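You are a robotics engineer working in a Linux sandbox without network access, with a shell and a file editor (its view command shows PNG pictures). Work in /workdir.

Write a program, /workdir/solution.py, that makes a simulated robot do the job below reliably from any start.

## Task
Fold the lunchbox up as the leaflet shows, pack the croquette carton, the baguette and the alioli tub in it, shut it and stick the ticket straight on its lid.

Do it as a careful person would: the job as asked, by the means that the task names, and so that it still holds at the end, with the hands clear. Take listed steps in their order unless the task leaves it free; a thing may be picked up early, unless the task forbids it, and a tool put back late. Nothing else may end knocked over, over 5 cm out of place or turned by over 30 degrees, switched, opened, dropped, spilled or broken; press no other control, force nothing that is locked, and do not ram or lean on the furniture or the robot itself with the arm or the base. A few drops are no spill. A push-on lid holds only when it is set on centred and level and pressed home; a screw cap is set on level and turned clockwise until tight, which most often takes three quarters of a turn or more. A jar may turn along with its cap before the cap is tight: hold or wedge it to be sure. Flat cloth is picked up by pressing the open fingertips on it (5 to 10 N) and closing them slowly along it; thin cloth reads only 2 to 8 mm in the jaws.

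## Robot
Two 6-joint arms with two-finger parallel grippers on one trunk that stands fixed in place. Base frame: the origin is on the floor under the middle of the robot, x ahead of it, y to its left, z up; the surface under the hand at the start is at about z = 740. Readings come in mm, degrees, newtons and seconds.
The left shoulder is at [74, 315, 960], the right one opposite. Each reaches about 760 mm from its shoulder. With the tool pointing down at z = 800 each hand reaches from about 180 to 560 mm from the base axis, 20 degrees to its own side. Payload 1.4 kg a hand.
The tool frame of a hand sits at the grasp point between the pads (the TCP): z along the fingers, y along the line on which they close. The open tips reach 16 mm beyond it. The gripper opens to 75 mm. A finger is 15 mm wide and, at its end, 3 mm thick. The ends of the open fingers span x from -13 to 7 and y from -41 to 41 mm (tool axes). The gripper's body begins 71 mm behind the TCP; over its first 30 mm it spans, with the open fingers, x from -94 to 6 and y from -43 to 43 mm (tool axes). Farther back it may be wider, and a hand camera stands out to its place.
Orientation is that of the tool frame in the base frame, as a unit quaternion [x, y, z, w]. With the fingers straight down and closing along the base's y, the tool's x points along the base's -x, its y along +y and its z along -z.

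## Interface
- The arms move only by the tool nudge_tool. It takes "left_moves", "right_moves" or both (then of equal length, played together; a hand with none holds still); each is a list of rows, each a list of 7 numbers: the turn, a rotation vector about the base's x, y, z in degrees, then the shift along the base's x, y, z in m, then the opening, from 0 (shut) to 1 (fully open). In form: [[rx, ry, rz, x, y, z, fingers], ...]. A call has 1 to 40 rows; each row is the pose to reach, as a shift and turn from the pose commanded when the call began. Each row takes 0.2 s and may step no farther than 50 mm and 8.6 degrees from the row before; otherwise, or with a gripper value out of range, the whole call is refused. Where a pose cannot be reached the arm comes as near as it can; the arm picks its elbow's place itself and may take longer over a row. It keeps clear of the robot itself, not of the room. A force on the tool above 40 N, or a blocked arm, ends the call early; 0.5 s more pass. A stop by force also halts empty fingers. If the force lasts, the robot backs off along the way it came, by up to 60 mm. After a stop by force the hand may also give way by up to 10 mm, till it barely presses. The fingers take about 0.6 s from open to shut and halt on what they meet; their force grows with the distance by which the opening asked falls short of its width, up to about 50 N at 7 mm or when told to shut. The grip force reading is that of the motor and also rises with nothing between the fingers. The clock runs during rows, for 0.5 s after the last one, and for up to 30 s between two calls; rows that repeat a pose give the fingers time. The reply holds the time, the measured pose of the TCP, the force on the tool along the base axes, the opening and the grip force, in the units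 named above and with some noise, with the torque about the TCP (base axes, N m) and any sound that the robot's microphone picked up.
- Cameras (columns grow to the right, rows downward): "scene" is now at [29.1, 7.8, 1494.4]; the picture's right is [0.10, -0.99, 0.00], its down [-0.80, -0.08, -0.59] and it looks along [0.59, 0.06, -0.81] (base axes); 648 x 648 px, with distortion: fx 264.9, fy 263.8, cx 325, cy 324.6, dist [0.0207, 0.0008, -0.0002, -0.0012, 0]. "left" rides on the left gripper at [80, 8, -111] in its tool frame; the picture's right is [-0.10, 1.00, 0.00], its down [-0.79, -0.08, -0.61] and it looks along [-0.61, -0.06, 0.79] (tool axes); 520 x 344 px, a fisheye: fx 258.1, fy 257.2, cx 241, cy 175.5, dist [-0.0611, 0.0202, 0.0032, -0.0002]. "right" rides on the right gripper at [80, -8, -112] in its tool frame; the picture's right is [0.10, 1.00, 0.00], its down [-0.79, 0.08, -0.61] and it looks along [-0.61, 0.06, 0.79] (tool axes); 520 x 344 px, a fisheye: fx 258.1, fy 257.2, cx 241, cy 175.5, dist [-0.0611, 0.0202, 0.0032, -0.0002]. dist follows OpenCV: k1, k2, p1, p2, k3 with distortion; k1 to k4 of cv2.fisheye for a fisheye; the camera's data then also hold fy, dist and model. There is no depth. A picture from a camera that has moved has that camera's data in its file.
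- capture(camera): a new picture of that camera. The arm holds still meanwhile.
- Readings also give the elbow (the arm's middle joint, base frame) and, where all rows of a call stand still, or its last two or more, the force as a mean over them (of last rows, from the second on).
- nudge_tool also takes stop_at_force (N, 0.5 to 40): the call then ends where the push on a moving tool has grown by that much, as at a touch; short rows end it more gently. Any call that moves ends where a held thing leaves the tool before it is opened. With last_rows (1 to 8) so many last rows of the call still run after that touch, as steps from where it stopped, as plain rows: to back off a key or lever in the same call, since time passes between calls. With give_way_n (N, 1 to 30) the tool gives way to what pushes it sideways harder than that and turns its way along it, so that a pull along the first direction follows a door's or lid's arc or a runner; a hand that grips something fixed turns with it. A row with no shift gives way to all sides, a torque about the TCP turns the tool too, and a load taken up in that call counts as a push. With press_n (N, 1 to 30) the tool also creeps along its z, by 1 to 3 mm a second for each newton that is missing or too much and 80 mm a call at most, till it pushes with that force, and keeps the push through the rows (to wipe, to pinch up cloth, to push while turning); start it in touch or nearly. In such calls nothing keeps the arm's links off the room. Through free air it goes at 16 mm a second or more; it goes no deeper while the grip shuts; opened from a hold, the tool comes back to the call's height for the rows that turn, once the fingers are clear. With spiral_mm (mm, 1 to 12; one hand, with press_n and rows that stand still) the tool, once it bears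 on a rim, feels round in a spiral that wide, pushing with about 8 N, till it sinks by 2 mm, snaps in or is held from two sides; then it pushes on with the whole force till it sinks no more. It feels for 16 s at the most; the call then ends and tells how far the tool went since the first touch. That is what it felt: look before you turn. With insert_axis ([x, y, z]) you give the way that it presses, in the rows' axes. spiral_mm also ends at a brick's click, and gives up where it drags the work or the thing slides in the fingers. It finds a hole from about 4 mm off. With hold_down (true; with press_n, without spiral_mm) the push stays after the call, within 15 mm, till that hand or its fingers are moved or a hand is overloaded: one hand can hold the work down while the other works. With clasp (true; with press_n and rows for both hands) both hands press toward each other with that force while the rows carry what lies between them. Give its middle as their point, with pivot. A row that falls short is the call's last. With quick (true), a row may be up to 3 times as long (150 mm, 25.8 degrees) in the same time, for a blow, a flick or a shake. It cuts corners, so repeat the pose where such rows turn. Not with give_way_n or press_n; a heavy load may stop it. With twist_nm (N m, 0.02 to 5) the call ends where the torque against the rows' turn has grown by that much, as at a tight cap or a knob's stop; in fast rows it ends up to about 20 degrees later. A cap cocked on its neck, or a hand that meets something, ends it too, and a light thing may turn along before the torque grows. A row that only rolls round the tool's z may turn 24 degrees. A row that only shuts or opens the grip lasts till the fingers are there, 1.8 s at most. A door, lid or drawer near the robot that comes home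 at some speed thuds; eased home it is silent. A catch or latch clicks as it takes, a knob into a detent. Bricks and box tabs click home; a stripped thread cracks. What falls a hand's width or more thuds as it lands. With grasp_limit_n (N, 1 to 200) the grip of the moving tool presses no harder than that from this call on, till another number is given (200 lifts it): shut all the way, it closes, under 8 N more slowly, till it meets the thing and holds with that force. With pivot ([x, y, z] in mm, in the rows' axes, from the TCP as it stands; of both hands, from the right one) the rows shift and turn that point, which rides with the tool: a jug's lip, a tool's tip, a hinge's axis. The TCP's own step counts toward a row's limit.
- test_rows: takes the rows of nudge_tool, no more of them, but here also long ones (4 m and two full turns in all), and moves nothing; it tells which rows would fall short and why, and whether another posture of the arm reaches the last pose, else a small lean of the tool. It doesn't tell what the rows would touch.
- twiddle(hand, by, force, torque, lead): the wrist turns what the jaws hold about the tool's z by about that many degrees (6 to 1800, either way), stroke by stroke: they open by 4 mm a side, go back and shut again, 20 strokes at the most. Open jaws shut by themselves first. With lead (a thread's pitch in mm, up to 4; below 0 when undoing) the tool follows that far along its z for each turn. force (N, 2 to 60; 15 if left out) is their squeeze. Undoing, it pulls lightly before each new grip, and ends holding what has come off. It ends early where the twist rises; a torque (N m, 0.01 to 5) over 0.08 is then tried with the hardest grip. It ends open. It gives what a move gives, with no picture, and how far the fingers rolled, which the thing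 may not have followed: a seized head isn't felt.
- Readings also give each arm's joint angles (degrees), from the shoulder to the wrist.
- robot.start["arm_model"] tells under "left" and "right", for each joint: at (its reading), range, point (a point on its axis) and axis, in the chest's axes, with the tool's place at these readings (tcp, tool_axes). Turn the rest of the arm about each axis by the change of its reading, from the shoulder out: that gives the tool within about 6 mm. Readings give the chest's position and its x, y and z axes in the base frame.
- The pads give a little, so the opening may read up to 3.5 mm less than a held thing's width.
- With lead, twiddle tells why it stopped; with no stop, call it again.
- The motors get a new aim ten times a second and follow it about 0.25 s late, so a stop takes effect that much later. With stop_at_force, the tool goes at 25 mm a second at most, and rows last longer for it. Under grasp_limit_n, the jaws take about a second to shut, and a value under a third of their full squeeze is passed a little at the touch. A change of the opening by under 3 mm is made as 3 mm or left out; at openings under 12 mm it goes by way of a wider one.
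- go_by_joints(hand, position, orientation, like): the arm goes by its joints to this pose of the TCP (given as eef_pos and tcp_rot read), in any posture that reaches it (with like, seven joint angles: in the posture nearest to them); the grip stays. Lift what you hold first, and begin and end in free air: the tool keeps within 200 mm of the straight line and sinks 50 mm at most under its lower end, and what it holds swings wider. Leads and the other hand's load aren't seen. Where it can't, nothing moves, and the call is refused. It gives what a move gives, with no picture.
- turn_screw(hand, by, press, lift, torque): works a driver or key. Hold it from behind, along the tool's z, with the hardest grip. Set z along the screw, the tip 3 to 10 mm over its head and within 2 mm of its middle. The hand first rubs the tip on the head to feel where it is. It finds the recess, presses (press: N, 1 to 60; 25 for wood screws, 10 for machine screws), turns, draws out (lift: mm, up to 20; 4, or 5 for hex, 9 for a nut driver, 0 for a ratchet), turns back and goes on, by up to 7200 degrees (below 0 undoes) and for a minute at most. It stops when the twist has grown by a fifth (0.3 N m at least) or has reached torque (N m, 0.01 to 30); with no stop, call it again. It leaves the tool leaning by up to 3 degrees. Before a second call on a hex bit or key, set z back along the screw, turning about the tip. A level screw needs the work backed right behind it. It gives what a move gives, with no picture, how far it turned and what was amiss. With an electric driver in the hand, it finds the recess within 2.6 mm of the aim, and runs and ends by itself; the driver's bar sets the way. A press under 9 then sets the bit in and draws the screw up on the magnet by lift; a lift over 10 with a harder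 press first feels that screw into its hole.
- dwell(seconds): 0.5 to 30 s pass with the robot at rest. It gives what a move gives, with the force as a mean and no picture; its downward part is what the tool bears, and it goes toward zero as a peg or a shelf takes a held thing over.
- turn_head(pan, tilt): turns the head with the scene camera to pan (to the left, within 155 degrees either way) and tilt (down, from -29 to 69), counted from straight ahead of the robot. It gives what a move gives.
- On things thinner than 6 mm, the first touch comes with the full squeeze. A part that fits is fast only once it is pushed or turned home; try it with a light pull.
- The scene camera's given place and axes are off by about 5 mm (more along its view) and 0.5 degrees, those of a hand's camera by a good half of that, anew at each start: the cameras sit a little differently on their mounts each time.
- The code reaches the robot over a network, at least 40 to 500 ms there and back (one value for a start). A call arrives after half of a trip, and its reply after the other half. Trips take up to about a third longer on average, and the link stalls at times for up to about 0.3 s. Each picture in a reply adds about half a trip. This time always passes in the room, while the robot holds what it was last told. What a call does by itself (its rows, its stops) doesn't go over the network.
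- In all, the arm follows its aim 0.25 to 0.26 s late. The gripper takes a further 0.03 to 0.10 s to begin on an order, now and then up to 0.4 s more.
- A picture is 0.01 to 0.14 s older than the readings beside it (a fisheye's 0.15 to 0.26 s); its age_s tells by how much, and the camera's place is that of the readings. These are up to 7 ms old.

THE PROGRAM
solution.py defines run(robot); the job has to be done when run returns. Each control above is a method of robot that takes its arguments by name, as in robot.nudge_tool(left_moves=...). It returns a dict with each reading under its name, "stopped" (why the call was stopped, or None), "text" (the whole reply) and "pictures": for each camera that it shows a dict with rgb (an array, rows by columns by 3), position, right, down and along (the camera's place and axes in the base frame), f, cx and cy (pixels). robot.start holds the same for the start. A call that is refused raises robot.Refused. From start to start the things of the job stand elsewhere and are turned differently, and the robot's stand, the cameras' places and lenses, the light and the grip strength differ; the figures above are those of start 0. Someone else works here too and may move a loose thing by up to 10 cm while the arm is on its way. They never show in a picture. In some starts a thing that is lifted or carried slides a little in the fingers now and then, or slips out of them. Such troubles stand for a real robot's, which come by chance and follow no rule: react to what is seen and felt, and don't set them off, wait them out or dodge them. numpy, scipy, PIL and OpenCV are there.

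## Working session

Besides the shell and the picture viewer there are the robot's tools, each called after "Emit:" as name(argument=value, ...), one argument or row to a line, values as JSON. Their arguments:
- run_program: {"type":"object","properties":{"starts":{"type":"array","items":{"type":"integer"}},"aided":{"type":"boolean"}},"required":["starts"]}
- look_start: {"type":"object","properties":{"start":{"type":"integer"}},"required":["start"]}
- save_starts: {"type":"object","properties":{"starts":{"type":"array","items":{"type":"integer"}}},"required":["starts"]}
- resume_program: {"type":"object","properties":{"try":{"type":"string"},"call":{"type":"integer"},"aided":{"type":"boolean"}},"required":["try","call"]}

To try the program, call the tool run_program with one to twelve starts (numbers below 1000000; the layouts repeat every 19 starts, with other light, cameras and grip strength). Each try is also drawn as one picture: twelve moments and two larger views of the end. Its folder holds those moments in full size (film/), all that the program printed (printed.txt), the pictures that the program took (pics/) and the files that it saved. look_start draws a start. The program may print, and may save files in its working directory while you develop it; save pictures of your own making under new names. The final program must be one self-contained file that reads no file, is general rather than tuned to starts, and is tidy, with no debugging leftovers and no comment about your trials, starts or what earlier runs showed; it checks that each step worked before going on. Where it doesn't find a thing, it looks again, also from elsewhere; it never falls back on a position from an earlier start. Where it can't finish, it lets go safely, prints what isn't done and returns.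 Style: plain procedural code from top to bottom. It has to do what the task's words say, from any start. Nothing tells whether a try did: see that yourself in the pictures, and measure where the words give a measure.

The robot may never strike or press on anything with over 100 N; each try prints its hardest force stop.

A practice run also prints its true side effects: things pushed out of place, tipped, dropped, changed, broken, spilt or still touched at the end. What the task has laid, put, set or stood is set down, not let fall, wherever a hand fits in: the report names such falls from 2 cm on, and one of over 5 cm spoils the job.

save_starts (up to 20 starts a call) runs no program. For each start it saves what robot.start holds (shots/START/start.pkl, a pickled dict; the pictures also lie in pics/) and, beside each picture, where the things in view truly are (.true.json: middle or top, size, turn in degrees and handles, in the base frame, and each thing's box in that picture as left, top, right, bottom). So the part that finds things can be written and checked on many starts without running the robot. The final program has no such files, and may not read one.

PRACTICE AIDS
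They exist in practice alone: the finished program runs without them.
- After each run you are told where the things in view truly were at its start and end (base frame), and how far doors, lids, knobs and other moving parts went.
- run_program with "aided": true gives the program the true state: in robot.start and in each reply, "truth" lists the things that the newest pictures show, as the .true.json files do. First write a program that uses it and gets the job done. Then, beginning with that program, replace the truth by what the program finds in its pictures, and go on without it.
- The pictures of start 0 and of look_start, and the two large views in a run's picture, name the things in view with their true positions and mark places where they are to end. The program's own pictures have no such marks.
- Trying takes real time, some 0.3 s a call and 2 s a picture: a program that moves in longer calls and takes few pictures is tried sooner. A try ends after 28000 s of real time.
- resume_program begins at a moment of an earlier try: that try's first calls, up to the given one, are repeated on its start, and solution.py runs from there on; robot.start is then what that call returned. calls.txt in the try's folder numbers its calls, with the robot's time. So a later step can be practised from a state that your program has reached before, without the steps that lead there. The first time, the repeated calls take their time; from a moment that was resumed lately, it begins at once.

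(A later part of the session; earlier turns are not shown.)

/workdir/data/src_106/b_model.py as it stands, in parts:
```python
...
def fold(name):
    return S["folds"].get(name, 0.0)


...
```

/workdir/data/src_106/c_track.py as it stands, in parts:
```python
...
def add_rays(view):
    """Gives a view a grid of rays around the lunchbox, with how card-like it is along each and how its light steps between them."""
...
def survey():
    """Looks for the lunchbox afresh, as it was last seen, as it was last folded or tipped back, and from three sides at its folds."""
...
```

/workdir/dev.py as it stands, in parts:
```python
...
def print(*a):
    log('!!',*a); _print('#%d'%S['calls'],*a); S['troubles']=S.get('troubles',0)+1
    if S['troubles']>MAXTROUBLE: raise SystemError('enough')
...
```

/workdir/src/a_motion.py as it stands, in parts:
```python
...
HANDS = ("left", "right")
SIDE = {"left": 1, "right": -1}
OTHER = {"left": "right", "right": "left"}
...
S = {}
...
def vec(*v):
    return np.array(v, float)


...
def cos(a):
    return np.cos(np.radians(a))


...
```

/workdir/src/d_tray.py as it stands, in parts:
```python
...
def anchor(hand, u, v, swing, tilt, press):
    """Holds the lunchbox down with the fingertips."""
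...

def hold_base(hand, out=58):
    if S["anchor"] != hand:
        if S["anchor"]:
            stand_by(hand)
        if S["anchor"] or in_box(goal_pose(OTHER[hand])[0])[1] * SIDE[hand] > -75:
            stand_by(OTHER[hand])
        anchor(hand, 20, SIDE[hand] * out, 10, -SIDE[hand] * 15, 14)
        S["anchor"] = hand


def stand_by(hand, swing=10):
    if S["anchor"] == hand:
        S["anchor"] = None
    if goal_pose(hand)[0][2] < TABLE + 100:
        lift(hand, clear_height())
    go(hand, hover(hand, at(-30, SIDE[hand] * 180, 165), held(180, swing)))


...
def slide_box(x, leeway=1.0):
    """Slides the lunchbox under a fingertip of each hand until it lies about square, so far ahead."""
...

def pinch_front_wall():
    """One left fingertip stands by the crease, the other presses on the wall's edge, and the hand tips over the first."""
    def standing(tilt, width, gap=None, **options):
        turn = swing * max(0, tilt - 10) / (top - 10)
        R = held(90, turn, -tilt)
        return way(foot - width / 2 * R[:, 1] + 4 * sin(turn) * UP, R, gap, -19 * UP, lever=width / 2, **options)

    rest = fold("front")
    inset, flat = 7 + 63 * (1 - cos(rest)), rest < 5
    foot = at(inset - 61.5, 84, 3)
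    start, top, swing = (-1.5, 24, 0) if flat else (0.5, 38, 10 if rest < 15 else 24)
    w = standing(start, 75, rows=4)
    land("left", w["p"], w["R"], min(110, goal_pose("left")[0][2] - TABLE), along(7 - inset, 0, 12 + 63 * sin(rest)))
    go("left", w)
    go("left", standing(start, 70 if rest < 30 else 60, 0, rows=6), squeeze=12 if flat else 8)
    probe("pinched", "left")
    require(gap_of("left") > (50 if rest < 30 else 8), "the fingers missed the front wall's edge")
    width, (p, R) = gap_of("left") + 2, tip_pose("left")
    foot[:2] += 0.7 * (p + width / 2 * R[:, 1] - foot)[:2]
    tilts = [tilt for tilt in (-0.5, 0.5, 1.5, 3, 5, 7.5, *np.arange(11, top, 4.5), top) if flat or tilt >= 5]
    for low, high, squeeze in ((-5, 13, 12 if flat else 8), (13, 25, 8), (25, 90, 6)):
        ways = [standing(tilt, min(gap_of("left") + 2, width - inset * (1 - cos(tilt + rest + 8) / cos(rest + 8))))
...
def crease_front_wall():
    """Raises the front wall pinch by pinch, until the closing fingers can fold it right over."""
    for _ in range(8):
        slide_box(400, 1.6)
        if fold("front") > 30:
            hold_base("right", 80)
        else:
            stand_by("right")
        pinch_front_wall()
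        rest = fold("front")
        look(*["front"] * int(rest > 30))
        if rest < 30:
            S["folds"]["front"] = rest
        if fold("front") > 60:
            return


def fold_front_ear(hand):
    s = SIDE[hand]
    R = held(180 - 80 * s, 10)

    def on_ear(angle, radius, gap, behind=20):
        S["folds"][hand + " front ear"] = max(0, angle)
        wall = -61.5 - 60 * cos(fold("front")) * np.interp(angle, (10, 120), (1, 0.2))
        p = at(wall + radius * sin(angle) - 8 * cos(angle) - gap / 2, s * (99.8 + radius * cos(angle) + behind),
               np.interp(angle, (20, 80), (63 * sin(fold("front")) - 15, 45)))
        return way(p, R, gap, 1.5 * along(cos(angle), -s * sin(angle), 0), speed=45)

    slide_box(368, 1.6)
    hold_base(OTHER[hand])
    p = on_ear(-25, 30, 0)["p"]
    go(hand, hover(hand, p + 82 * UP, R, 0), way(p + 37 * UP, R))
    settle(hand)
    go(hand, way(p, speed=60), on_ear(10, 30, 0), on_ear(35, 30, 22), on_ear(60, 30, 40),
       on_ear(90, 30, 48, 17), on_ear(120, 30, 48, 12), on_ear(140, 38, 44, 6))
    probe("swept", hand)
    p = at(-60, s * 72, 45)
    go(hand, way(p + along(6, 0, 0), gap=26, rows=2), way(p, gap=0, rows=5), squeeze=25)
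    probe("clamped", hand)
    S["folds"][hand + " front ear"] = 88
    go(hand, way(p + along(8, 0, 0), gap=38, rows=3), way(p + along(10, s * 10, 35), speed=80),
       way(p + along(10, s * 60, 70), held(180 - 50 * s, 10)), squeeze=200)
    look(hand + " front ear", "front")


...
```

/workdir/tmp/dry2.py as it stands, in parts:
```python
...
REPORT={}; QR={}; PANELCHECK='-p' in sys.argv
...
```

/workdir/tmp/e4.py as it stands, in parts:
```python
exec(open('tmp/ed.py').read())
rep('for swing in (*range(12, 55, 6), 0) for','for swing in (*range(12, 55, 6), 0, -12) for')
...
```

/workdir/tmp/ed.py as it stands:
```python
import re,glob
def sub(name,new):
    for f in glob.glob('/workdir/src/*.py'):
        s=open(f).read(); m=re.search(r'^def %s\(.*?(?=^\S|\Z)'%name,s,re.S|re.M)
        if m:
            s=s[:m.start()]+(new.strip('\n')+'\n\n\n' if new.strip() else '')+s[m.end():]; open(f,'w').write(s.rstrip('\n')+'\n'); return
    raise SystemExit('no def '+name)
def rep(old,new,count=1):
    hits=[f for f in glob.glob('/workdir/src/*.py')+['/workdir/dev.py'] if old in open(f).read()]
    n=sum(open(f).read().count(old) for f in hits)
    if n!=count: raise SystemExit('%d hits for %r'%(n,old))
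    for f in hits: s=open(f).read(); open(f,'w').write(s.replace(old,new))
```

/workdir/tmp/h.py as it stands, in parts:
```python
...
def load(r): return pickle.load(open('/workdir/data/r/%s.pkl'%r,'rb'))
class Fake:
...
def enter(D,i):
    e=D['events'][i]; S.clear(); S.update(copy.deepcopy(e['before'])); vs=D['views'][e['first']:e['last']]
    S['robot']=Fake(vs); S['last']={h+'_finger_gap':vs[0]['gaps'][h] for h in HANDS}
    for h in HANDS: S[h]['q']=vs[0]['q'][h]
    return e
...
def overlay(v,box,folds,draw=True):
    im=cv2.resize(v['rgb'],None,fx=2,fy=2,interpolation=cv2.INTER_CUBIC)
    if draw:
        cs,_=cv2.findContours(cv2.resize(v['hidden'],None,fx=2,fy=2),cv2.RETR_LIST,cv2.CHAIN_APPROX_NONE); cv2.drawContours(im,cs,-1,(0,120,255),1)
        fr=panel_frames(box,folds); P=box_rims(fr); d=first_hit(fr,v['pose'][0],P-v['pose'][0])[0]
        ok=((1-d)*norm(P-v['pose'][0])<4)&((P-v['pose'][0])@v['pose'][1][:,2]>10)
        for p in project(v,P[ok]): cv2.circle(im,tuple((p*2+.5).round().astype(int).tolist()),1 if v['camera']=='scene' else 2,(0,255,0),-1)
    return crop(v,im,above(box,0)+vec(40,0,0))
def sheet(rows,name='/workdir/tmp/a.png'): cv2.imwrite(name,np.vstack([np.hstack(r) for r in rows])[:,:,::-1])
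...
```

```bash
cd /workdir && python3 tmp/lg.py 107_start139 8 200 survey | cut -c1-150 | grep survey; sed -n '1,/^def match_thing/p' src/c_track.py | sed -n '/^def take_views/,/^def [a-z_]*template\|^LOOKS\|^# ---/p' | head -70; sed -n '/^def edge_rows\|^def fit_views/,/^def calib/p' src/c_sight.py src/c_track.py | head -75; cat tmp/h.py
```

```text
survey e28 #356 [383,2,-1] moved [1,4,0] q0.91 | ERR [-1,0,0] back26 front44 LBE78
survey e31 #386 [393,11,3] moved [0,4,0] q0.91 | ERR [-1,0,0] back29
survey e36 #430 [387,14,5] moved [0,4,0] q0.93 | ERR [-1,0,0]
survey e41 #474 [388,15,6] moved [1,2,0] q0.93 | ERR [0,-1,0] RFE3
survey e46 #518 [384,14,5] moved [0,3,0] q0.93 | ERR [0,-1,0]
survey e49 #548 [394,24,9] moved [0,3,0] q0.93 | ERR [-1,0,0]
survey e54 #592 [387,17,7] moved [0,3,0] q0.93 | ERR [-1,-1,0] back32
def take_views():
    take(S["robot"].dwell(seconds=0.5))
    return [snap("scene")] + [snap(hand) for hand in HANDS if "calibrated" in S[hand] and norm(S[hand]["force"][:3]) < 4]


def fit_views(views, names, rounds):
    """Fits the place and the named folds to the views, and tells which share of the outline is found."""
    views = [add_rays(view) for view in views]
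    for count in range(rounds + 1):
        if count:
            place_roughly(views)
        for name in names:
            fold_roughly(views, name)
    return fit_box(views, names)


def accept(share):
    probe("share", round(share, 2))
    require(share > 0.55, "the lunchbox is not where and as it should be")
    S["seen"] = (S["box"], dict(S["folds"]))


def look(*names, leeway=25):
    """Sees where the lunchbox is and how far the named panels are folded. Half folded, it may tip back unless it is held down."""
    before = S["box"]
    tipping = fold("back") > 15 and fold("right outer") < 80 and all(S[hand]["force"][2] > -4 for hand in HANDS)
    accept(fit_views(take_views(), ("base",) * int(tipping) + names, 1))
    require(norm(S["box"] - before) < leeway, "the lunchbox has moved")


def survey():
    """Looks for the lunchbox afresh, as it was last seen, as it was last folded or tipped back, and from three sides at its folds."""
    names = [name for name in PANELS if name in S["folds"] and name not in S["locked"]]
    box, seen = S["seen"][0], {**S["folds"], **{name: S["seen"][1].get(name, 0.0) for name in names}}
    guesses = [seen, {**S["folds"], **{name: 0.55 * fold(name) for name in names if fold(name) > seen[name] + 10}}]
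    if fold("back") > 15 and not S["locked"]:
        guesses += [dict(guesses[1], base=base, back=back) for base, back in ((0, 40), (36, 36), (38, 80))]
    view, matches = snap("scene"), []
    for folds in guesses:
        S.update(box=box, folds=folds)
        matches.append((*search_box(view, 160, 45), folds))
    matches.sort(key=lambda match: -match[0])
    S["box"] = matches[0][1]
    move({hand: [hover(hand, at(-50, SIDE[hand] * 240, 240), attitude(180 - 35 * SIDE[hand], 5))] for hand in HANDS})
    views, best = take_views(), (0, box, seen)
    for _, box, folds in matches:
        S.update(box=box, folds=folds)
        share = fit_views(views, [name for name in PANELS if name in names or name == "base" and fold(name) > 5], 2)
        probe("guess", _, share)
        if share > best[0]:
            best = (share, S["box"], S["folds"])
        if share > 0.8:
            break
    share, S["box"], S["folds"] = best
    accept(share)


# ---------------------------------------------------------------- finding the other things
def fit_views(views, names, rounds):
    """Fits the place and the named folds to the views, and tells which share of the outline is found."""
    views = [add_rays(view) for view in views]
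    for count in range(rounds + 1):
        if count:
            place_roughly(views)
        for name in names:
            fold_roughly(views, name)
    return fit_box(views, names)


def accept(share):
    probe("share", round(share, 2))
    require(share > 0.55, "the lunchbox is not where and as it should be")
    S["seen"] = (S["box"], dict(S["folds"]))


def look(*names, leeway=25):
    """Sees where the lunchbox is and how far the named panels are folded. Half folded, it may tip back unless it is held down."""
    before = S["box"]
    tipping = fold("back") > 15 and fold("right outer") < 80 and all(S[hand]["force"][2] > -4 for hand in HANDS)
    accept(fit_views(take_views(), ("base",) * int(tipping) + names, 1))
    require(norm(S["box"] - before) < leeway, "the lunchbox has moved")


def survey():
    """Looks for the lunchbox afresh, as it was last seen, as it was last folded or tipped back, and from three sides at its folds."""
    names = [name for name in PANELS if name in S["folds"] and name not in S["locked"]]
    box, seen = S["seen"][0], {**S["folds"], **{name: S["seen"][1].get(name, 0.0) for name in names}}
    guesses = [seen, {**S["folds"], **{name: 0.55 * fold(name) for name in names if fold(name) > seen[name] + 10}}]
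    if fold("back") > 15 and not S["locked"]:
        guesses += [dict(guesses[1], base=base, back=back) for base, back in ((0, 40), (36, 36), (38, 80))]
    view, matches = snap("scene"), []
    for folds in guesses:
        S.update(box=box, folds=folds)
        matches.append((*search_box(view, 160, 45), folds))
    matches.sort(key=lambda match: -match[0])
    S["box"] = matches[0][1]
    move({hand: [hover(hand, at(-50, SIDE[hand] * 240, 240), attitude(180 - 35 * SIDE[hand], 5))] for hand in HANDS})
    views, best = take_views(), (0, box, seen)
    for _, box, folds in matches:
        S.update(box=box, folds=folds)
        share = fit_views(views, [name for name in PANELS if name in names or name == "base" and fold(name) > 5], 2)
        probe("guess", _, share)
        if share > best[0]:
            best = (share, S["box"], S["folds"])
        if share > 0.8:
            break
    share, S["box"], S["folds"] = best
    accept(share)


# ---------------------------------------------------------------- finding the other things

# What sets each part off from its ground, how high the outline lies, and how well it has to match.
LOOKS = {"baguette": (["crust"], 13.5, 0.55), "croquette carton": (["white"], 32, 0.89), "alioli tub": (["white"], 43, 0.89),
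         "toppled tub": (["white", "crust"], 29, 0.38), "ticket": (["white"], 75, 0.89)}
SQUARENESS = {"baguette": 2.6, "croquette carton": 20, "alioli tub": 2, "ticket": 20}
TOPPLE = 76


def slopes(image):
    return np.array(np.gradient(cv2.GaussianBlur(np.float32(image), (0, 0), 1)))


def tub_figures(R, margin, step, sight):
    """The white and the yellow part of the tub, turned by R about its lid, as they look along this line of sight."""
    around, figure = np.arange(0, 360, 10), np.zeros((2 * margin + 1, 2 * margin + 1, 3), np.uint8)
    white, yellow = (255, 0, 0), (0, 255, 0)
    parts = [((-40, 19), (-16, 22), yellow), ((-16, 22), (0, 24), white), ((-3, 28), (3, 28), white)]
    for *rings, colour in parts[::1 if sight @ R[:, 2] < 0 else -1]:
        points = np.concatenate([np.c_[r * cos(around), r * sin(around), np.full(36, z)] for z, r in rings]) @ R.T
        points = margin + (points - points[:, 2:] * sight / sight[2])[:, 1::-1] / step
        cv2.fillConvexPoly(figure, cv2.convexHull(np.int32(16 * points)), colour, cv2.LINE_AA, 4)
    return [figure[..., 0] / 255, figure[..., 1] / 255]
import glob,pickle,copy,sys,time
_s=''.join(open(f).read() for f in sorted(glob.glob('/workdir/src/*.py')))
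exec(compile(_s,'src','exec'))
def probe(*a): pass
np.set_printoptions(precision=1,suppress=True,linewidth=200)
def load(r): return pickle.load(open('/workdir/data/r/%s.pkl'%r,'rb'))
class Fake:
    class Refused(Exception): pass
    def __init__(s,vs): s.vs=vs
    def capture(s,camera):
        v=next(v for v in s.vs if v['camera']==camera); p=dict(v['pic']); p['rgb']=cv2.imdecode(p['rgb'],1); return dict(pictures={camera:p})
def enter(D,i):
    e=D['events'][i]; S.clear(); S.update(copy.deepcopy(e['before'])); vs=D['views'][e['first']:e['last']]
    S['robot']=Fake(vs); S['last']={h+'_finger_gap':vs[0]['gaps'][h] for h in HANDS}
    for h in HANDS: S[h]['q']=vs[0]['q'][h]
    return e
def crop(v,im,centre,size=400):
    if v['camera']=='scene':
        c=project(v,centre[None])[0].round().astype(int); return cv2.getRectSubPix(im,(480,344),tuple(map(float,c*2)))
    return cv2.resize(im,None,fx=.5,fy=.5,interpolation=cv2.INTER_AREA)[::-1,::-1]
def overlay(v,box,folds,draw=True):
    im=cv2.resize(v['rgb'],None,fx=2,fy=2,interpolation=cv2.INTER_CUBIC)
    if draw:
        cs,_=cv2.findContours(cv2.resize(v['hidden'],None,fx=2,fy=2),cv2.RETR_LIST,cv2.CHAIN_APPROX_NONE); cv2.drawContours(im,cs,-1,(0,120,255),1)
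        fr=panel_frames(box,folds); P=box_rims(fr); d=first_hit(fr,v['pose'][0],P-v['pose'][0])[0]
        ok=((1-d)*norm(P-v['pose'][0])<4)&((P-v['pose'][0])@v['pose'][1][:,2]>10)
        for p in project(v,P[ok]): cv2.circle(im,tuple((p*2+.5).round().astype(int).tolist()),1 if v['camera']=='scene' else 2,(0,255,0),-1)
    return crop(v,im,above(box,0)+vec(40,0,0))
def sheet(rows,name='/workdir/tmp/a.png'): cv2.imwrite(name,np.vstack([np.hstack(r) for r in rows])[:,:,::-1])
Fake.dwell=lambda s,**k:None
def take(r): pass
import json
def enter_start(n):
    st=pickle.load(open('/workdir/shots/%d/start.pkl'%n,'rb'))
    class R:
        start=st
        def capture(s,camera): return dict(pictures={camera:st['pictures'][camera]})
    S.clear(); setup(R()); d={}
    for f in glob.glob('/workdir/shots/%d/pics/*.true.json'%n):
        T=json.load(open(f)); d.update({t['name']:t for t in (T if isinstance(T,list) else T['things'])})
    return d
def plan_rgb(v,low,high,h,step):
    return np.dstack([plan_view(dict(v,c=v['rgb'][:,:,k].astype(float)),'c',low,high,h,step)[0] for k in range(3)]).astype(np.uint8)[::-1,::-1].copy()
```

```bash
cd /workdir && sed -n '/^def fold_roughly/,/^def /p' src/c_*.py | head -30; cat > tmp/t47.py <<'E'
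exec(open('tmp/h.py').read())
D=pickle.load(open('runs/107_start139/data.pkl','rb'))
def move(*a): pass
def probe(tag,*a):
    if tag=='guess': print('  ',a[1].__round__(2),S['box'],{k:round(v) for k,v in S['folds'].items() if 'ear' not in k})
e=enter(D,23); print(e['truth']['box'],{k:round(v) for k,v in e['truth']['folds'].items() if abs(v)>2},S['seen'],S['folds'])
vs=S['robot'].vs; print([v['camera'] for v in vs])
_tv=take_views
def take_views():
    S['robot']=Fake(vs[1:])
    for h in HANDS: S[h]['q']=vs[1]['q'][h]
    return _tv()
survey()
views=[add_rays(v) for v in take_views()]
sheet([[overlay(v,S['box'],S['folds']) for v in views]])
for i in (19,20,21,22): t=D['events'][i]['truth']; print(i,t['box'],{k:round(v) for k,v in t['folds'].items() if abs(v)>2},{k:round(v) for k,v in D['events'][i]['after']['folds'].items()})
E
OMP_NUM_THREADS=1 python3 tmp/t47.py | cut -c1-330
```

```text
def fold_roughly(views, name):
    def score(angle):
        return misfit(views, S["box"], {**S["folds"], name: angle}) + 0.05 * abs(angle - fold(name))

    top = 45 if name == "base" else 109 if name.endswith(("ear", "wing", "tuck", "inner")) else 91
    bottom = -18 if name == "lid" else 0
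    angle = min((fold(name), *range(bottom, top, 6)), key=score)
    S["folds"][name] = min(np.clip(angle + vec(0, -2, 2), bottom, top), key=score)


def fit_box(views, names):
[414.8  -9.2  -0.8] {'front': 44, 'left back ear': 89, 'base': 21} (array([408.7,  -2.5,  -2.1]), {'left back ear': np.float64(90.92707918351655), 'right back ear': np.float64(91.8381851084754), 'back': np.float64(32.86555768544991), 'front': np.float64(29.90977612026464), 'base': np.float64(-0.02174865508087452)}) {'left back e
['scene', 'scene', 'left', 'right']
   0.49 [389.4  -9.3  -1.2] {'back': 54, 'front': 91, 'base': 32}
   0.46 [425.4  -9.   -1.5] {'back': 10, 'front': 81}
   0.46 [425.4  -9.   -1.5] {'back': 10, 'front': 81}
   0.69 [417.2  -9.9  -1.1] {'back': 25, 'front': 82, 'base': 13}
   0.55 [395.5  -9.7  -1.4] {'back': 53, 'front': 91, 'base': 28}
19 [417.4  -4.8  -3.9] {'front': 30, 'left back ear': 89, 'right back ear': 91} {'left back ear': 92, 'right back ear': 91, 'back': 33, 'base': 0, 'front': 31}
20 [417.3  -4.8  -3.9] {'left back ear': 89, 'right back ear': 91} {'left back ear': 91, 'right back ear': 91, 'back': 32, 'base': 0, 'front': 31}
21 [409.3  -3.   -2.3] {'right back ear': 91, 'left back ear': 89} {'left back ear': 91, 'right back ear': 91, 'back': 33, 'front': 30, 'base': 0}
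22 [409.5  -2.9  -2.3] {'right back ear': 91, 'left back ear': 89, 'back': 34} {'left back ear': 91, 'right back ear': 92, 'back': 33, 'front': 30, 'base': 0}
```

```bash
cd /workdir && python3 tmp/lg.py '10[067]_*' 7 100 'anchored' | grep -v "^##" | awk '{print $4,$9}' | sed 's/\[[-0-9,]*\]e//' | tr '\n' ' '; echo; OMP_NUM_THREADS=1 python3 - <<'E'
import sys; sys.argv=['x','-p']
__name__='x'; exec(open('tmp/dry2.py').read())
D=pickle.load(open('runs/107_start139/data.pkl','rb'))
for back in (28,33,42):
  for u,out,sw,tilt in ((20,80,10,15),(5,80,10,15),(5,80,20,15),(0,80,25,15),(20,58,10,15)):
    S.update(pickle.loads(pickle.dumps(D['events'][22]['after']))); S['folds']['back']=back; S['box']=vec(395,0,0); S.update(shown=dict(S['folds']),t=0); REPORT.clear(); NOTES=[]
    anchor('right',u,-out,sw,tilt,14); S['folds']['front']=35
    if out==80: pinch_front_wall()
    print(back,u,out,sw,[(k[1],round(v[0]),str(v[1][0])) for k,v in REPORT.items() if v[0]<20 and k[0]!='left' and k[1] not in('table','base')])
E
```

```text
[-6,-2,-2] [14,-5,4] [-5,-2,-2] [18,-3,5] [-6,0,-2] [16,-5,4] [-4,-2,-2] [18,-6,5] [-7,1,-2] [15,-4,4] [-6,-2,-3] [15,-1,3] [-5,-1,-2] [14,-3,4] [-5,-2,-3] [16,-2,4] [-5,-1,-4] [17,-3,5] [-4,-2,-1] [16,-3,4] [-5,0,-2] [19,-1,4] [-5,-1,-2] [16,-2,4] front take [-5,-1,-3] [13,-4,4] [-6,-2,-2] [13,-4,4] [-5,-2,-2] [18,-3,5] [-6,-1,-2] [17,-6,5] front moved [-7,-3,-2] [17,-3,5] [-6,-2,-2] [16,-3,4] [-6,-2,-4] [13,-3,4] [-6,-1,-2] [15,-3,4] front the [-5,-1,-1] [16,-4,3] 
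28 20 80 10 [('MISS', 9, '[ 20. -80. 120.]'), ('right back ear', 0, 'finger'), ('right outer', 13, 'finger'), ('LIMIT', 16, '[-72.  84.   8.]')]
28 5 80 10 [('MISS', 9, '[  5. -80.  16.]'), ('right back ear', 0, 'finger'), ('right outer', 13, 'finger'), ('LIMIT', 18, '[-72.  84.   8.]')]
28 5 80 20 [('MISS', 9, '[  5. -80. 120.]'), ('right back ear', 6, 'finger'), ('right outer', 13, 'finger'), ('LIMIT', 20, '[-72.  84.   9.]')]
28 0 80 25 [('MISS', 9, '[  0. -80. 120.]'), ('right back ear', 16, 'finger'), ('right outer', 13, 'finger'), ('LIMIT', 14, '[-81.  84.   3.]')]
28 20 58 10 [('MISS', 9, '[ 20. -58. 120.]'), ('right back ear', 0, 'finger')]
33 20 80 10 [('MISS', 9, '[ 20. -80. 120.]'), ('right back ear', 0, 'finger'), ('right outer', 13, 'finger'), ('LIMIT', 16, '[-72.  84.   8.]')]
33 5 80 10 [('MISS', 9, '[  5. -80.  16.]'), ('right back ear', 0, 'finger'), ('right outer', 13, 'finger'), ('LIMIT', 18, '[-72.  84.   8.]')]
33 5 80 20 [('MISS', 9, '[  5. -80. 120.]'), ('right back ear', 2, 'finger'), ('right outer', 13, 'finger'), ('LIMIT', 20, '[-72.  84.   9.]')]
33 0 80 25 [('MISS', 9, '[  0. -80. 120.]'), ('right back ear', 12, 'finger'), ('right outer', 13, 'finger'), ('LIMIT', 14, '[-81.  84.   3.]')]
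33 20 58 10 [('MISS', 9, '[ 20. -58. 120.]'), ('right back ear', 0, 'finger')]
42 20 80 10 [('MISS', 9, '[ 20. -80. 120.]'), ('right back ear', 0, 'finger'), ('right outer', 13, 'finger'), ('LIMIT', 16, '[-72.  84.   8.]')]
42 5 80 10 [('MISS', 9, '[  5. -80.  16.]'), ('right back ear', 0, 'finger'), ('right outer', 13, 'finger'), ('LIMIT', 18, '[-72.  84.   8.]')]
42 5 80 20 [('MISS', 9, '[  5. -80. 120.]'), ('right back ear', 0, 'finger'), ('right outer', 13, 'finger'), ('LIMIT', 20, '[-72.  84.   9.]')]
42 0 80 25 [('MISS', 9, '[  0. -80. 120.]'), ('right back ear', 7, 'finger'), ('right outer', 13, 'finger'), ('LIMIT', 14, '[-81.  84.   3.]')]
42 20 58 10 [('MISS', 9, '[ 20. -58. 120.]'), ('right back ear', 0, 'finger')]
```

```bash
cd /workdir && python3 tmp/lg.py '10[067]_*' 8,9,10,11 100 'anchored' | grep -v "^##\|^!!" | awk '{print $9}' | tr '\n' ' ' | cut -c1-600; echo; python3 tmp/lg.py '107_start126' 7 100 | tail -n 22 | cut -c1-140;  python3 tmp/lg.py '106_start129' 7 100 | cut -c1-140 | grep -v "tipped\|guess" | tail -n 24
```

```text
[1,0,0] [0,-1,0] [0,1,0] [2,-1,0] [1,-1,0] [1,1,0] [2,0,0] [-1,-2,0] [-1,2,0] [2,0,0] [1,0,0] [0,3,0] [0,1,0] RBE80 [-1,2,0] [1,2,0] [0,-1,0] [2,2,0] [1,0,0] [0,-1,0] [-1,1,0] [1,0,0] [1,-1,0] [-1,0,0] [1,0,0] [1,-1,0] [1,2,0] [2,0,0] [0,-1,0] [-1,1,0] [2,0,0] [1,0,0] [0,2,0] [1,0,0] [2,-1,0] [0,1,0] [1,0,0] [0,-1,0] [0,1,0] [2,0,0] [1,0,0] [1,2,0] [1,1,0] [2,-1,0] [0,1,0] [2,1,0] RBE83 [1,2,0] [1,1,0] [1,-1,0] [1,1,0] [2,-1,0] [1,-2,0] [0,1,0] [0,1,0] [1,-1,0] [1,1,0] [2,0,0] [0,-1,0] [0,2,0] [3,-1,0] [0,-1,0] [1,1,0] [1,0,0] [1,-1,0] [1,1,0] [1,0,0] [1,-1,0] [1,1,0] back26 [0,-1,0] [0,1,0] [

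pinched #288 l [-93,83,0]e[-4,0,-3] r1F[-2,1,21] g 67.3 | back.
tipped #289 l [-91,83,6]e[0,-1,-4] r1F[-2,0,17] g 61.4 | [2,0,0] front14
tipped #290 l [-87,83,12]e[-1,0,-4] r1F[-4,0,19] g 61.2 | [2,0,0] back35 front27
tipped #291 l [-81,84,18]e[1,0,-5] r1F[-5,1,18] g 60.5 | [2,0,0] front40
look e27 #297 [411,0,-3] moved [2,-1,0] q0.88 | ERR [-1,0,0] front19
pinched #306 l [-90,82,0]e[-4,-2,-4] r1F[-1,-1,22] g 68.4 | back.
tipped #307 l [-87,82,6]e[0,0,-4] r1F[-3,1,18] g 67.8 | back35 front28
tipped #308 l [-84,82,14]e[0,-1,-4] r1F[-3,-1,17] g 61.2 | [1,0,0] front45
tipped #309 l [-78,82,19]e[0,0,-5] r1F[-3,-1,19] g 55.9 | [3,0,0] front59
look e28 #315 [413,-1,-4] moved [2,0,0] q0.87 | ERR [-1,0,0] front31
look e29 #320 [413,0,-3] q0.90 | ERR [-1,0,0]
slid #324 l [10,135,2]e[3,-1,-1] r1F[5,0,10] g 0.0 r [11,-136,3]e[1,0,0] r0F[4,0,11] g 0.0 | [9,0,-2]
look e30 #329 [404,0,-2] moved [7,0,-2] q0.90 | ERR [-1,0,0]
pinched #338 l [-84,82,-1]e[-2,-2,-4] r1F[-2,0,21] g 64.9 | [1,0,0]
tipped #339 l [-81,81,5]e[0,-2,-4] r1F[-2,0,18] g 46.9 | [5,-2,0] front51
tipped #340 l [-68,82,7]e[4,-1,-7] r1F[-2,0,18] g 27.5 | [5,-2,0] front86
tipped #341 l [-55,84,3]e[6,1,-10] r5F[-4,-4,19] g 10.8 | [12,3,4] base2 front114
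over #343 l [-40,92,2]e[14,10,-6] r7F[-4,-1,22] g 8.1 | [28,14,5] front118 LO2
look e31 #350 [431,13,3] moved [27,13,5] q0.84 | ERR [-2,-1,0] front+5 back32 base-2 front67 LO.
!! crease the front wall: the lunchbox has moved
guess #363 0.10126993 0.9178255372945638 | [1,0,0]
survey e32 #363 [432,13,3] moved [1,1,0] q0.92 | ERR [-1,0,0]
look e25 #272 [408,-2,0] moved [2,-1,0] q0.88 | ERR [0,1,0] front.
pinched #279 l [-92,85,0]e[-3,1,-2] r1F[-2,-1,21] g 69.7 | [0,-1,0] front2 back.
look e26 #287 [408,-2,-1] q0.87 | ERR [0,1,0]
pinched #296 l [-93,83,1]e[-4,-1,-2] r0F[-1,0,22] g 66.3 | [0,-1,0] back.
look e27 #305 [413,-3,-3] moved [6,-1,-2] q0.85 | ERR [0,1,0] front7
pinched #314 l [-92,83,1]e[-3,-1,-2] r0F[-1,1,22] g 69.7 | [0,-1,0] back.
look e28 #323 [414,-2,-3] moved [1,0,0] q0.87 | ERR [0,0,0]
pinched #331 l [-92,84,1]e[-3,0,-2] r0F[-1,0,22] g 68.9 | [0,-1,0] back.
look e29 #340 [425,-2,-6] moved [11,1,-3] q0.87 | ERR [0,1,0]
look e30 #345 [424,-1,-6] moved [-1,1,0] q0.90 | ERR [-1,2,0]
slid #349 l [-8,136,3]e[4,-1,0] r1F[4,0,8] g 0.0 r [-12,-137,3]e[-2,0,0] r0F[1,0,9] g 0.0 | [9,-2,-3]
look e31 #354 [409,-1,-3] moved [8,-1,-3] q0.87 | ERR [-1,1,0]
pinched #363 l [-92,83,1]e[-3,-1,-2] r0F[-2,0,22] g 68.4 | [0,-1,0] back.
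>> #367 stopped in row 3 (left hand): the held thing left the tool; the commanded pose is now the measured one
look e32 #374 [412,-2,-3] moved [2,-1,0] q0.87 | ERR [0,1,0] front21
pinched #384 l [-90,83,1]e[-4,-1,-2] r0F[-3,0,22] g 66.8 | [0,-1,0] back.
look e33 #393 [414,-2,-4] moved [2,-1,0] q0.88 | ERR [0,1,0] front36
!! crease the front wall: it did not take
survey e34 #407 [414,-2,-4] q0.91 | ERR [0,1,0]
look e35 #412 [414,-2,-4] q0.93 | ERR [0,1,0] RBE93
anchored #413 r [15,-81,2]e[-5,-1,-3] r1F[2,0,16] g 9.9 | [13,-4,4] back37
pinched #420 l [-74,83,1]e[0,-1,-2] r0F[-3,1,20] g 51.2 | [13,-4,3] front46
over #425 l [-49,85,3]e[2,2,-6] r4F[-4,-3,20] g 2.9 | [13,-5,3] back.
look e36 #431 [426,-5,0] moved [13,-3,4] q0.84 | ERR [-1,2,0] back35 front73
```

```bash
cd /workdir && cat > tmp/e5.py <<'E'
exec(open('tmp/ed.py').read())
rep('def hold_base(hand, out=58):','def hold_base(hand, u=20, out=58, swing=10):')
rep('anchor(hand, 20, SIDE[hand] * out, 10, -SIDE[hand] * 15, 14)','anchor(hand, u, SIDE[hand] * out, swing, -SIDE[hand] * 15, 14)')
rep('def pinch_front_wall():','def pinch_front_wall(rest):')
rep('''    rest = fold("front")
    inset, flat = 7 + 63 * (1 - cos(rest)), rest < 5
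''','''    inset, flat = 7 + 63 * (cos(30 * (rest > 30)) - cos(rest)), rest < 5
''')
rep('''        if fold("front") > 30:
            hold_base("right", 80)
        else:
            stand_by("right")
        pinch_front_wall()
''','''        rest = fold("front")
        if rest > 30:
            hold_base("right", -2, 80, 25)
        else:
            stand_by("right")
        pinch_front_wall(rest)
''')
rep('''    slide_box(368, 1.6)
    hold_base(OTHER[hand])
    p = on_ear''','''    if fold("front") < 55:
        crease_front_wall()
    slide_box(368, 1.6)
    hold_base(OTHER[hand])
    p = on_ear''')
rep('((0, 40), (36, 36), (38, 80))','((0, 40), (21, 27), (36, 36), (38, 80))')
E
python3 tmp/e5.py && OMP_NUM_THREADS=1 python3 tmp/t47.py | sed -n 3,8p | cut -c1-100; python3 tmp/lg.py 107_start132 17,18 100 | grep -v "^wing [0-9]\{1,2\} \|^push\|guess\|in box" | cut -c1-150
```

```text
   0.81 [414.3  -9.8  -0.8] {'back': 32, 'front': 48, 'base': 19}
19 [417.4  -4.8  -3.9] {'front': 30, 'left back ear': 89, 'right back ear': 91} {'left back ear': 92
20 [417.3  -4.8  -3.9] {'left back ear': 89, 'right back ear': 91} {'left back ear': 91, 'right back
21 [409.3  -3.   -2.3] {'right back ear': 91, 'left back ear': 89} {'left back ear': 91, 'right back
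22 [409.5  -2.9  -2.3] {'right back ear': 91, 'left back ear': 89, 'back': 34} {'left back ear': 91,
## 107_start132
===== 17 fold the lid's flaps #750
look e73 #756 [392,0,1] q0.94 | ERR [0,1,0] LI87 LT93 RI87 RT93
gripped #768 l [60,80,108]e[-2,1,-2] r0F[0,1,0] g 2.4 | [-1,-1,0]
wing 100 #783 r [69,-95,137]e[18,-7,5] r4F[5,-8,0] g 46.2 | [-10,5,-5]
wing 125 #785 r [70,-84,139]e[19,-10,6] r4F[5,-9,1] g 37.5 | [-10,3,-5] RW10
wing 155 #787 r [72,-78,137]e[18,-18,5] r4F[1,-11,2] g 17.8 | [-6,6,-3]
opened #789 r [69,-89,142]e[33,-7,10] r7F[8,-1,1] g 74.5 | [-24,5,-10] LW10
look e74 #794 [377,-3,-2] moved [-14,-2,-3] q0.86 | ERR [0,0,0] LI87 LT93 RI87 RT93 LW.
wing 100 #811 r [58,-87,136]e[7,1,4] r3F[0,-2,1] g 47.0 | [9,1,2] RW102
wing 125 #813 r [57,-74,134]e[5,-1,2] r2F[0,-3,1] g 38.3 | [9,0,2] RW121
wing 155 #815 r [61,-69,132]e[6,-9,0] r2F[-2,-5,0] g 18.9 | [7,2,1] RW146
opened #817 r [37,-72,130]e[1,-2,-2] r1F[4,0,-1] g 75.1 | [8,1,2] RW78
look e75 #822 [386,-1,0] moved [9,2,2] q0.88 | ERR [0,1,0] LI87 LT93 RI87 RT93 LW.
gripped #828 r [64,10,201]e[0,0,0] r0F[-1,0,1] g 2.2 | [0,-1,0] LI. LT. RI. RT.
rolled #829 r [46,13,186]e[-2,3,-2] r1F[0,-1,1] g 2.2 | [4,2,1] tuck79
handle #839 r [37,14,182]e[-6,4,-6] r2F[-2,2,6] g 2.2 | [8,0,3] LW-2 tuck82
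opened #841 l [37,85,107]e[2,2,-3] r1F[3,1,-2] g 74.8 | [8,0,3] LW.
wing 100 #859 l [57,88,114]e[6,0,4] r3F[0,2,0] g 46.7 | [7,0,3] LW104
wing 125 #861 l [57,74,111]e[6,1,1] r2F[0,3,1] g 37.8 | [7,0,3] LW128
wing 155 #863 l [60,67,110]e[6,7,0] r2F[2,4,0] g 18.4 | [7,1,3] LW153
opened #865 l [38,71,107]e[3,2,-3] r1F[4,1,-1] g 74.8 | [7,1,3] LW82
look e76 #869 [393,1,3] moved [7,2,3] q0.89 | ERR [0,1,0] tuck-4 LI87 LT93 RI87 RT93 tuck79 lid.
look e77 #875 [393,1,3] q0.88 | ERR [0,1,0] tuck+4 lid2
===== 18 crease the lid #875
lid 12 #880 r [50,3,174]e[-4,3,-6] r2F[1,-1,6] g 0.0 | [0,-1,0] lid10 LI. LT. RI. RT.
lid 25 #882 r [28,1,168]e[-1,1,-4] r1F[2,1,5] g 0.0 | [0,-1,0] lid21 tuck74
lid 40 #884 r [13,-1,167]e[11,0,12] r3F[4,1,6] g 0.0 | [-10,-4,-2] RT94
lid 49 #885 r [3,2,168]e[15,2,26] r5F[4,1,9] g 0.0 | [-19,-2,-2]
!! crease the lid: the lid is caught
survey e78 #898 [373,2,1] moved [-20,1,-2] q0.96 | ERR [1,0,0] lid+4 LI87 LT93 lid14 RI87
holding #900 l [-62,66,52]e[1,2,2] r0F[0,0,1] g 2.4 | [1,0,0] lid10 RI84 RW. LI. LT.
wing 100 #915 r [43,-91,133]e[7,-3,1] r2F[-1,-1,0] g 47.0 | [1,0,0] RW102 tuck74 RI.
wing 125 #917 r [41,-78,134]e[4,-4,2] r1F[-1,-3,0] g 38.1 | [2,0,1] lid7 RI84 RW120
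wing 155 #919 r [51,-74,134]e[12,-14,2] r3F[-2,-9,2] g 18.9 | [5,2,2] RW138
opened #921 r [22,-79,129]e[1,-4,-3] r1F[4,-1,0] g 75.1 | [3,1,1] RW79 LW.
look e79 #926 [376,3,2] moved [3,1,1] q0.89 | ERR [0,0,0] LI87 LT93 LW82 lid10 RI87
holding #930 r [-63,-65,54]e[0,-1,4] r0F[-1,1,2] g 2.7 | RI84 LI. LT.
wing 100 #946 l [45,88,107]e[1,0,-3] r0F[1,1,0] g 47.0 | LW103
wing 125 #948 l [45,77,108]e[1,4,-2] r0F[0,1,-1] g 38.1 | [0,0,-1] LW123
wing 155 #950 l [50,61,111]e[3,1,1] r1F[1,4,0] g 18.4 | [2,-1,-1] LW156
opened #952 l [30,63,109]e[1,2,-1] r0F[2,1,-2] g 74.8 | [2,-1,-1] LW88 tuck74 RW.
look e80 #957 [378,3,0] moved [2,0,-1] q0.88 | ERR [0,1,0] LI87 LT93 RI87 RW81
lid 12 #965 r [49,0,173]e[-6,0,-8] r2F[-1,-2,10] g 0.0 | [0,-1,0] RI84 tuck78 LI. LT.
lid 25 #967 r [29,0,168]e[0,0,-4] r1F[0,-3,7] g 0.0 | [0,-1,0] lid21 tuck74
lid 40 #969 r [7,-1,160]e[5,-1,5] r1F[4,1,5] g 0.0 | [0,-1,0] lid31 RW84
lid 49 #970 r [-8,1,155]e[3,1,12] r2F[-2,-2,7] g 0.0 | [-10,2,0] lid35
lid 64 #972 r [-33,-2,107]e[-4,-2,-9] r2F[0,0,3] g 0.0 | [-5,2,1] lid64 RW88
lid 81 #974 r [-39,-3,82]e[1,-3,-2] r1F[-1,0,4] g 0.0 | [-5,2,1] lid79
look e81 #979 [373,6,2] moved [-5,2,2] q0.93 | ERR [0,0,0] right wing-6 LI87 LT93 lid45 RI87 RW81
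```

```bash
cd /workdir && python3 tmp/lg.py 107_start132 17 22 | grep "^wing" | cut -c1-150; python3 tmp/lg.py '10[67]_*' 17 100 'wing 155.* r ' | grep -v "^##\|^!!" | awk '{print $5,$11,$12}' | sed 's/\[[-0-9,]*\]e//' | tr '\n' ';'; echo; python3 tmp/lg.py '10[67]_*' 17 100 'wing 25.* r ' | grep -v "^##\|^!!" | awk '{print $5,$10,$11,$12}' | sed 's/\[[-0-9,]*\]e//' | tr '\n' ';'; echo;  python3 tmp/lg.py '10[67]_start132' 2 100 | tail -n 5 | cut -c1-250; cat tmp/sh.py
```

```text
wing 0 #774 r [64,-123,131]e[0,-2,-1] r0F[3,0,-1] g 0.0 | [-1,0,0] RW8 LI. LT. RI. RT.
wing 25 #776 r [50,-121,131]e[0,0,-1] r1F[6,-2,-1] g 0.0 | [-3,2,-2] LW3 RW14
wing 50 #778 r [51,-117,132]e[4,-4,0] r1F[5,-4,-2] g 17.3 | [-6,2,-3] LW6 RW21
wing 75 #781 r [59,-106,135]e[7,-4,3] r2F[0,-7,0] g 43.5 | [-10,5,-6] RW24
wing 100 #783 r [69,-95,137]e[18,-7,5] r4F[5,-8,0] g 46.2 | [-10,5,-5]
wing 125 #785 r [70,-84,139]e[19,-10,6] r4F[5,-9,1] g 37.5 | [-10,3,-5] RW10
wing 155 #787 r [72,-78,137]e[18,-18,5] r4F[1,-11,2] g 17.8 | [-6,6,-3]
wing 0 #802 r [64,-121,130]e[0,0,-2] r0F[3,-1,1] g 0.0 | LW3 LI. LT. RI. RT.
wing 25 #804 r [54,-119,131]e[3,2,-1] r0F[4,-2,0] g 0.0 | [2,0,-1] RW25
wing 50 #806 r [52,-116,132]e[4,-2,0] r1F[6,-3,-1] g 17.3 | [0,3,-2] LW7 RW37
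wing 75 #809 r [44,-99,135]e[-9,3,3] r2F[-1,-2,0] g 44.0 | [10,1,1] LW4 RW85
wing 100 #811 r [58,-87,136]e[7,1,4] r3F[0,-2,1] g 47.0 | [9,1,2] RW102
wing 125 #813 r [57,-74,134]e[5,-1,2] r2F[0,-3,1] g 38.3 | [9,0,2] RW121
wing 155 #815 r [61,-69,132]e[6,-9,0] r2F[-2,-5,0] g 18.9 | [7,2,1] RW146
[-1,-3,-3] RW154 ;[0,-6,-3] RW157 ;[0,-4,-2] RW154 ;[0,-2,-1] RW155 ;[-1,-2,0] RW156 ;[1,-6,0] RW153 ;[2,-3,-1] RW159 ;[-1,-5,-4]  ;[0,-3,-2] RW156 ;[2,-8,-4] RW154 ;[18,-18,5] LW5 RW12;[6,-9,0] RW146 ;[1,-5,-1] LW2 RW156;[2,-1,-1] RW156 ;[1,-6,0] RW152 ;[0,-1,0] RW156 ;[-1,-5,-4] RW154 ;[0,-6,-3] RW153 ;[2,-5,-3] RW155 ;
[-1,0,-1] [-2,2,-2] LW3 RW18;[0,-1,-1] [0,2,-1] LW2 RW18;[1,0,-1] [-1,2,-2] LW2 RW18;[1,-1,-1] [-2,1,-1] LW2 RW16;[0,-1,-1] [-3,0,-2] LW3 RW17;[2,1,1] [0,1,-2] LW3 RW17;[1,0,0] [-2,1,-2] LW3 RW18;[1,0,0] [-2,2,-1] LW2 RW16;[1,0,0] [-3,1,-2] LW3 RW14;[1,0,-1] [2,1,-1] LW2 RW20;[0,0,-1] [-3,2,-2] LW3 RW14;[3,2,-1] [2,0,-1] RW25 ;[1,0,0] [-1,1,-2] LW3 RW15;[0,0,-2] [-1,1,-1] LW2 RW18;[1,0,-1] [-1,1,-1] LW2 RW17;[0,0,-1] [-2,2,-2] LW4 RW15;[0,-1,0] [-1,2,-2] LW3 RW17;[0,0,-1] [-1,2,-2] LW3 RW18;[1,0,0] [-1,2,-1] LW2 RW18;
===== 2 calibrate the right arm #32
arm #62 [0,0,0,0,0,-1,0,0,0,-2,0,2,0,0,0,0,1,0] 2219 2558 |
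## 107_start132
===== 2 calibrate the right arm #32
arm #62 [0,0,0,0,0,-1,0,0,0,-2,0,2,0,0,0,0,0,-2] 2186 2547 |
# sh.py RUN:call,call,... ... : rows of (scene crop, left, right) for looks that begin at these calls
import sys,cv2,numpy as np,json,os
rows=[]
for a in sys.argv[1:]:
    r,cs=a.split(':'); d='runs/%s/pics/'%r.replace('_','_start')
    for c in map(int,cs.split(',')):
        row=[]
        for k,n in enumerate(('scene','left','right')):
            f=d+'%03d_%s.png'%(c+k,n)
            if not os.path.exists(f): row.append(np.zeros((264,400,3),np.uint8)); continue
            im=cv2.imread(f)
            if n=='scene':
                j=json.load(open(f[:-3]+'json')); p=np.array([420,0,800])-j['position']; z=p@j['along']; x=j['cx']+j['f']*(p@j['right'])/z; y=j['cy']+j['f']*(p@j['down'])/z
                im=cv2.resize(cv2.getRectSubPix(im,(160,106),(x,y)),(400,264),interpolation=cv2.INTER_CUBIC)
            else: im=cv2.resize(im,(400,264),interpolation=cv2.INTER_AREA)
            cv2.putText(im,'%s %d'%(r,c+k),(4,14),0,.45,(0,255,255),1); row.append(im)
        rows.append(np.hstack(row))
cv2.imwrite('tmp/a.png',np.vstack(rows))
```

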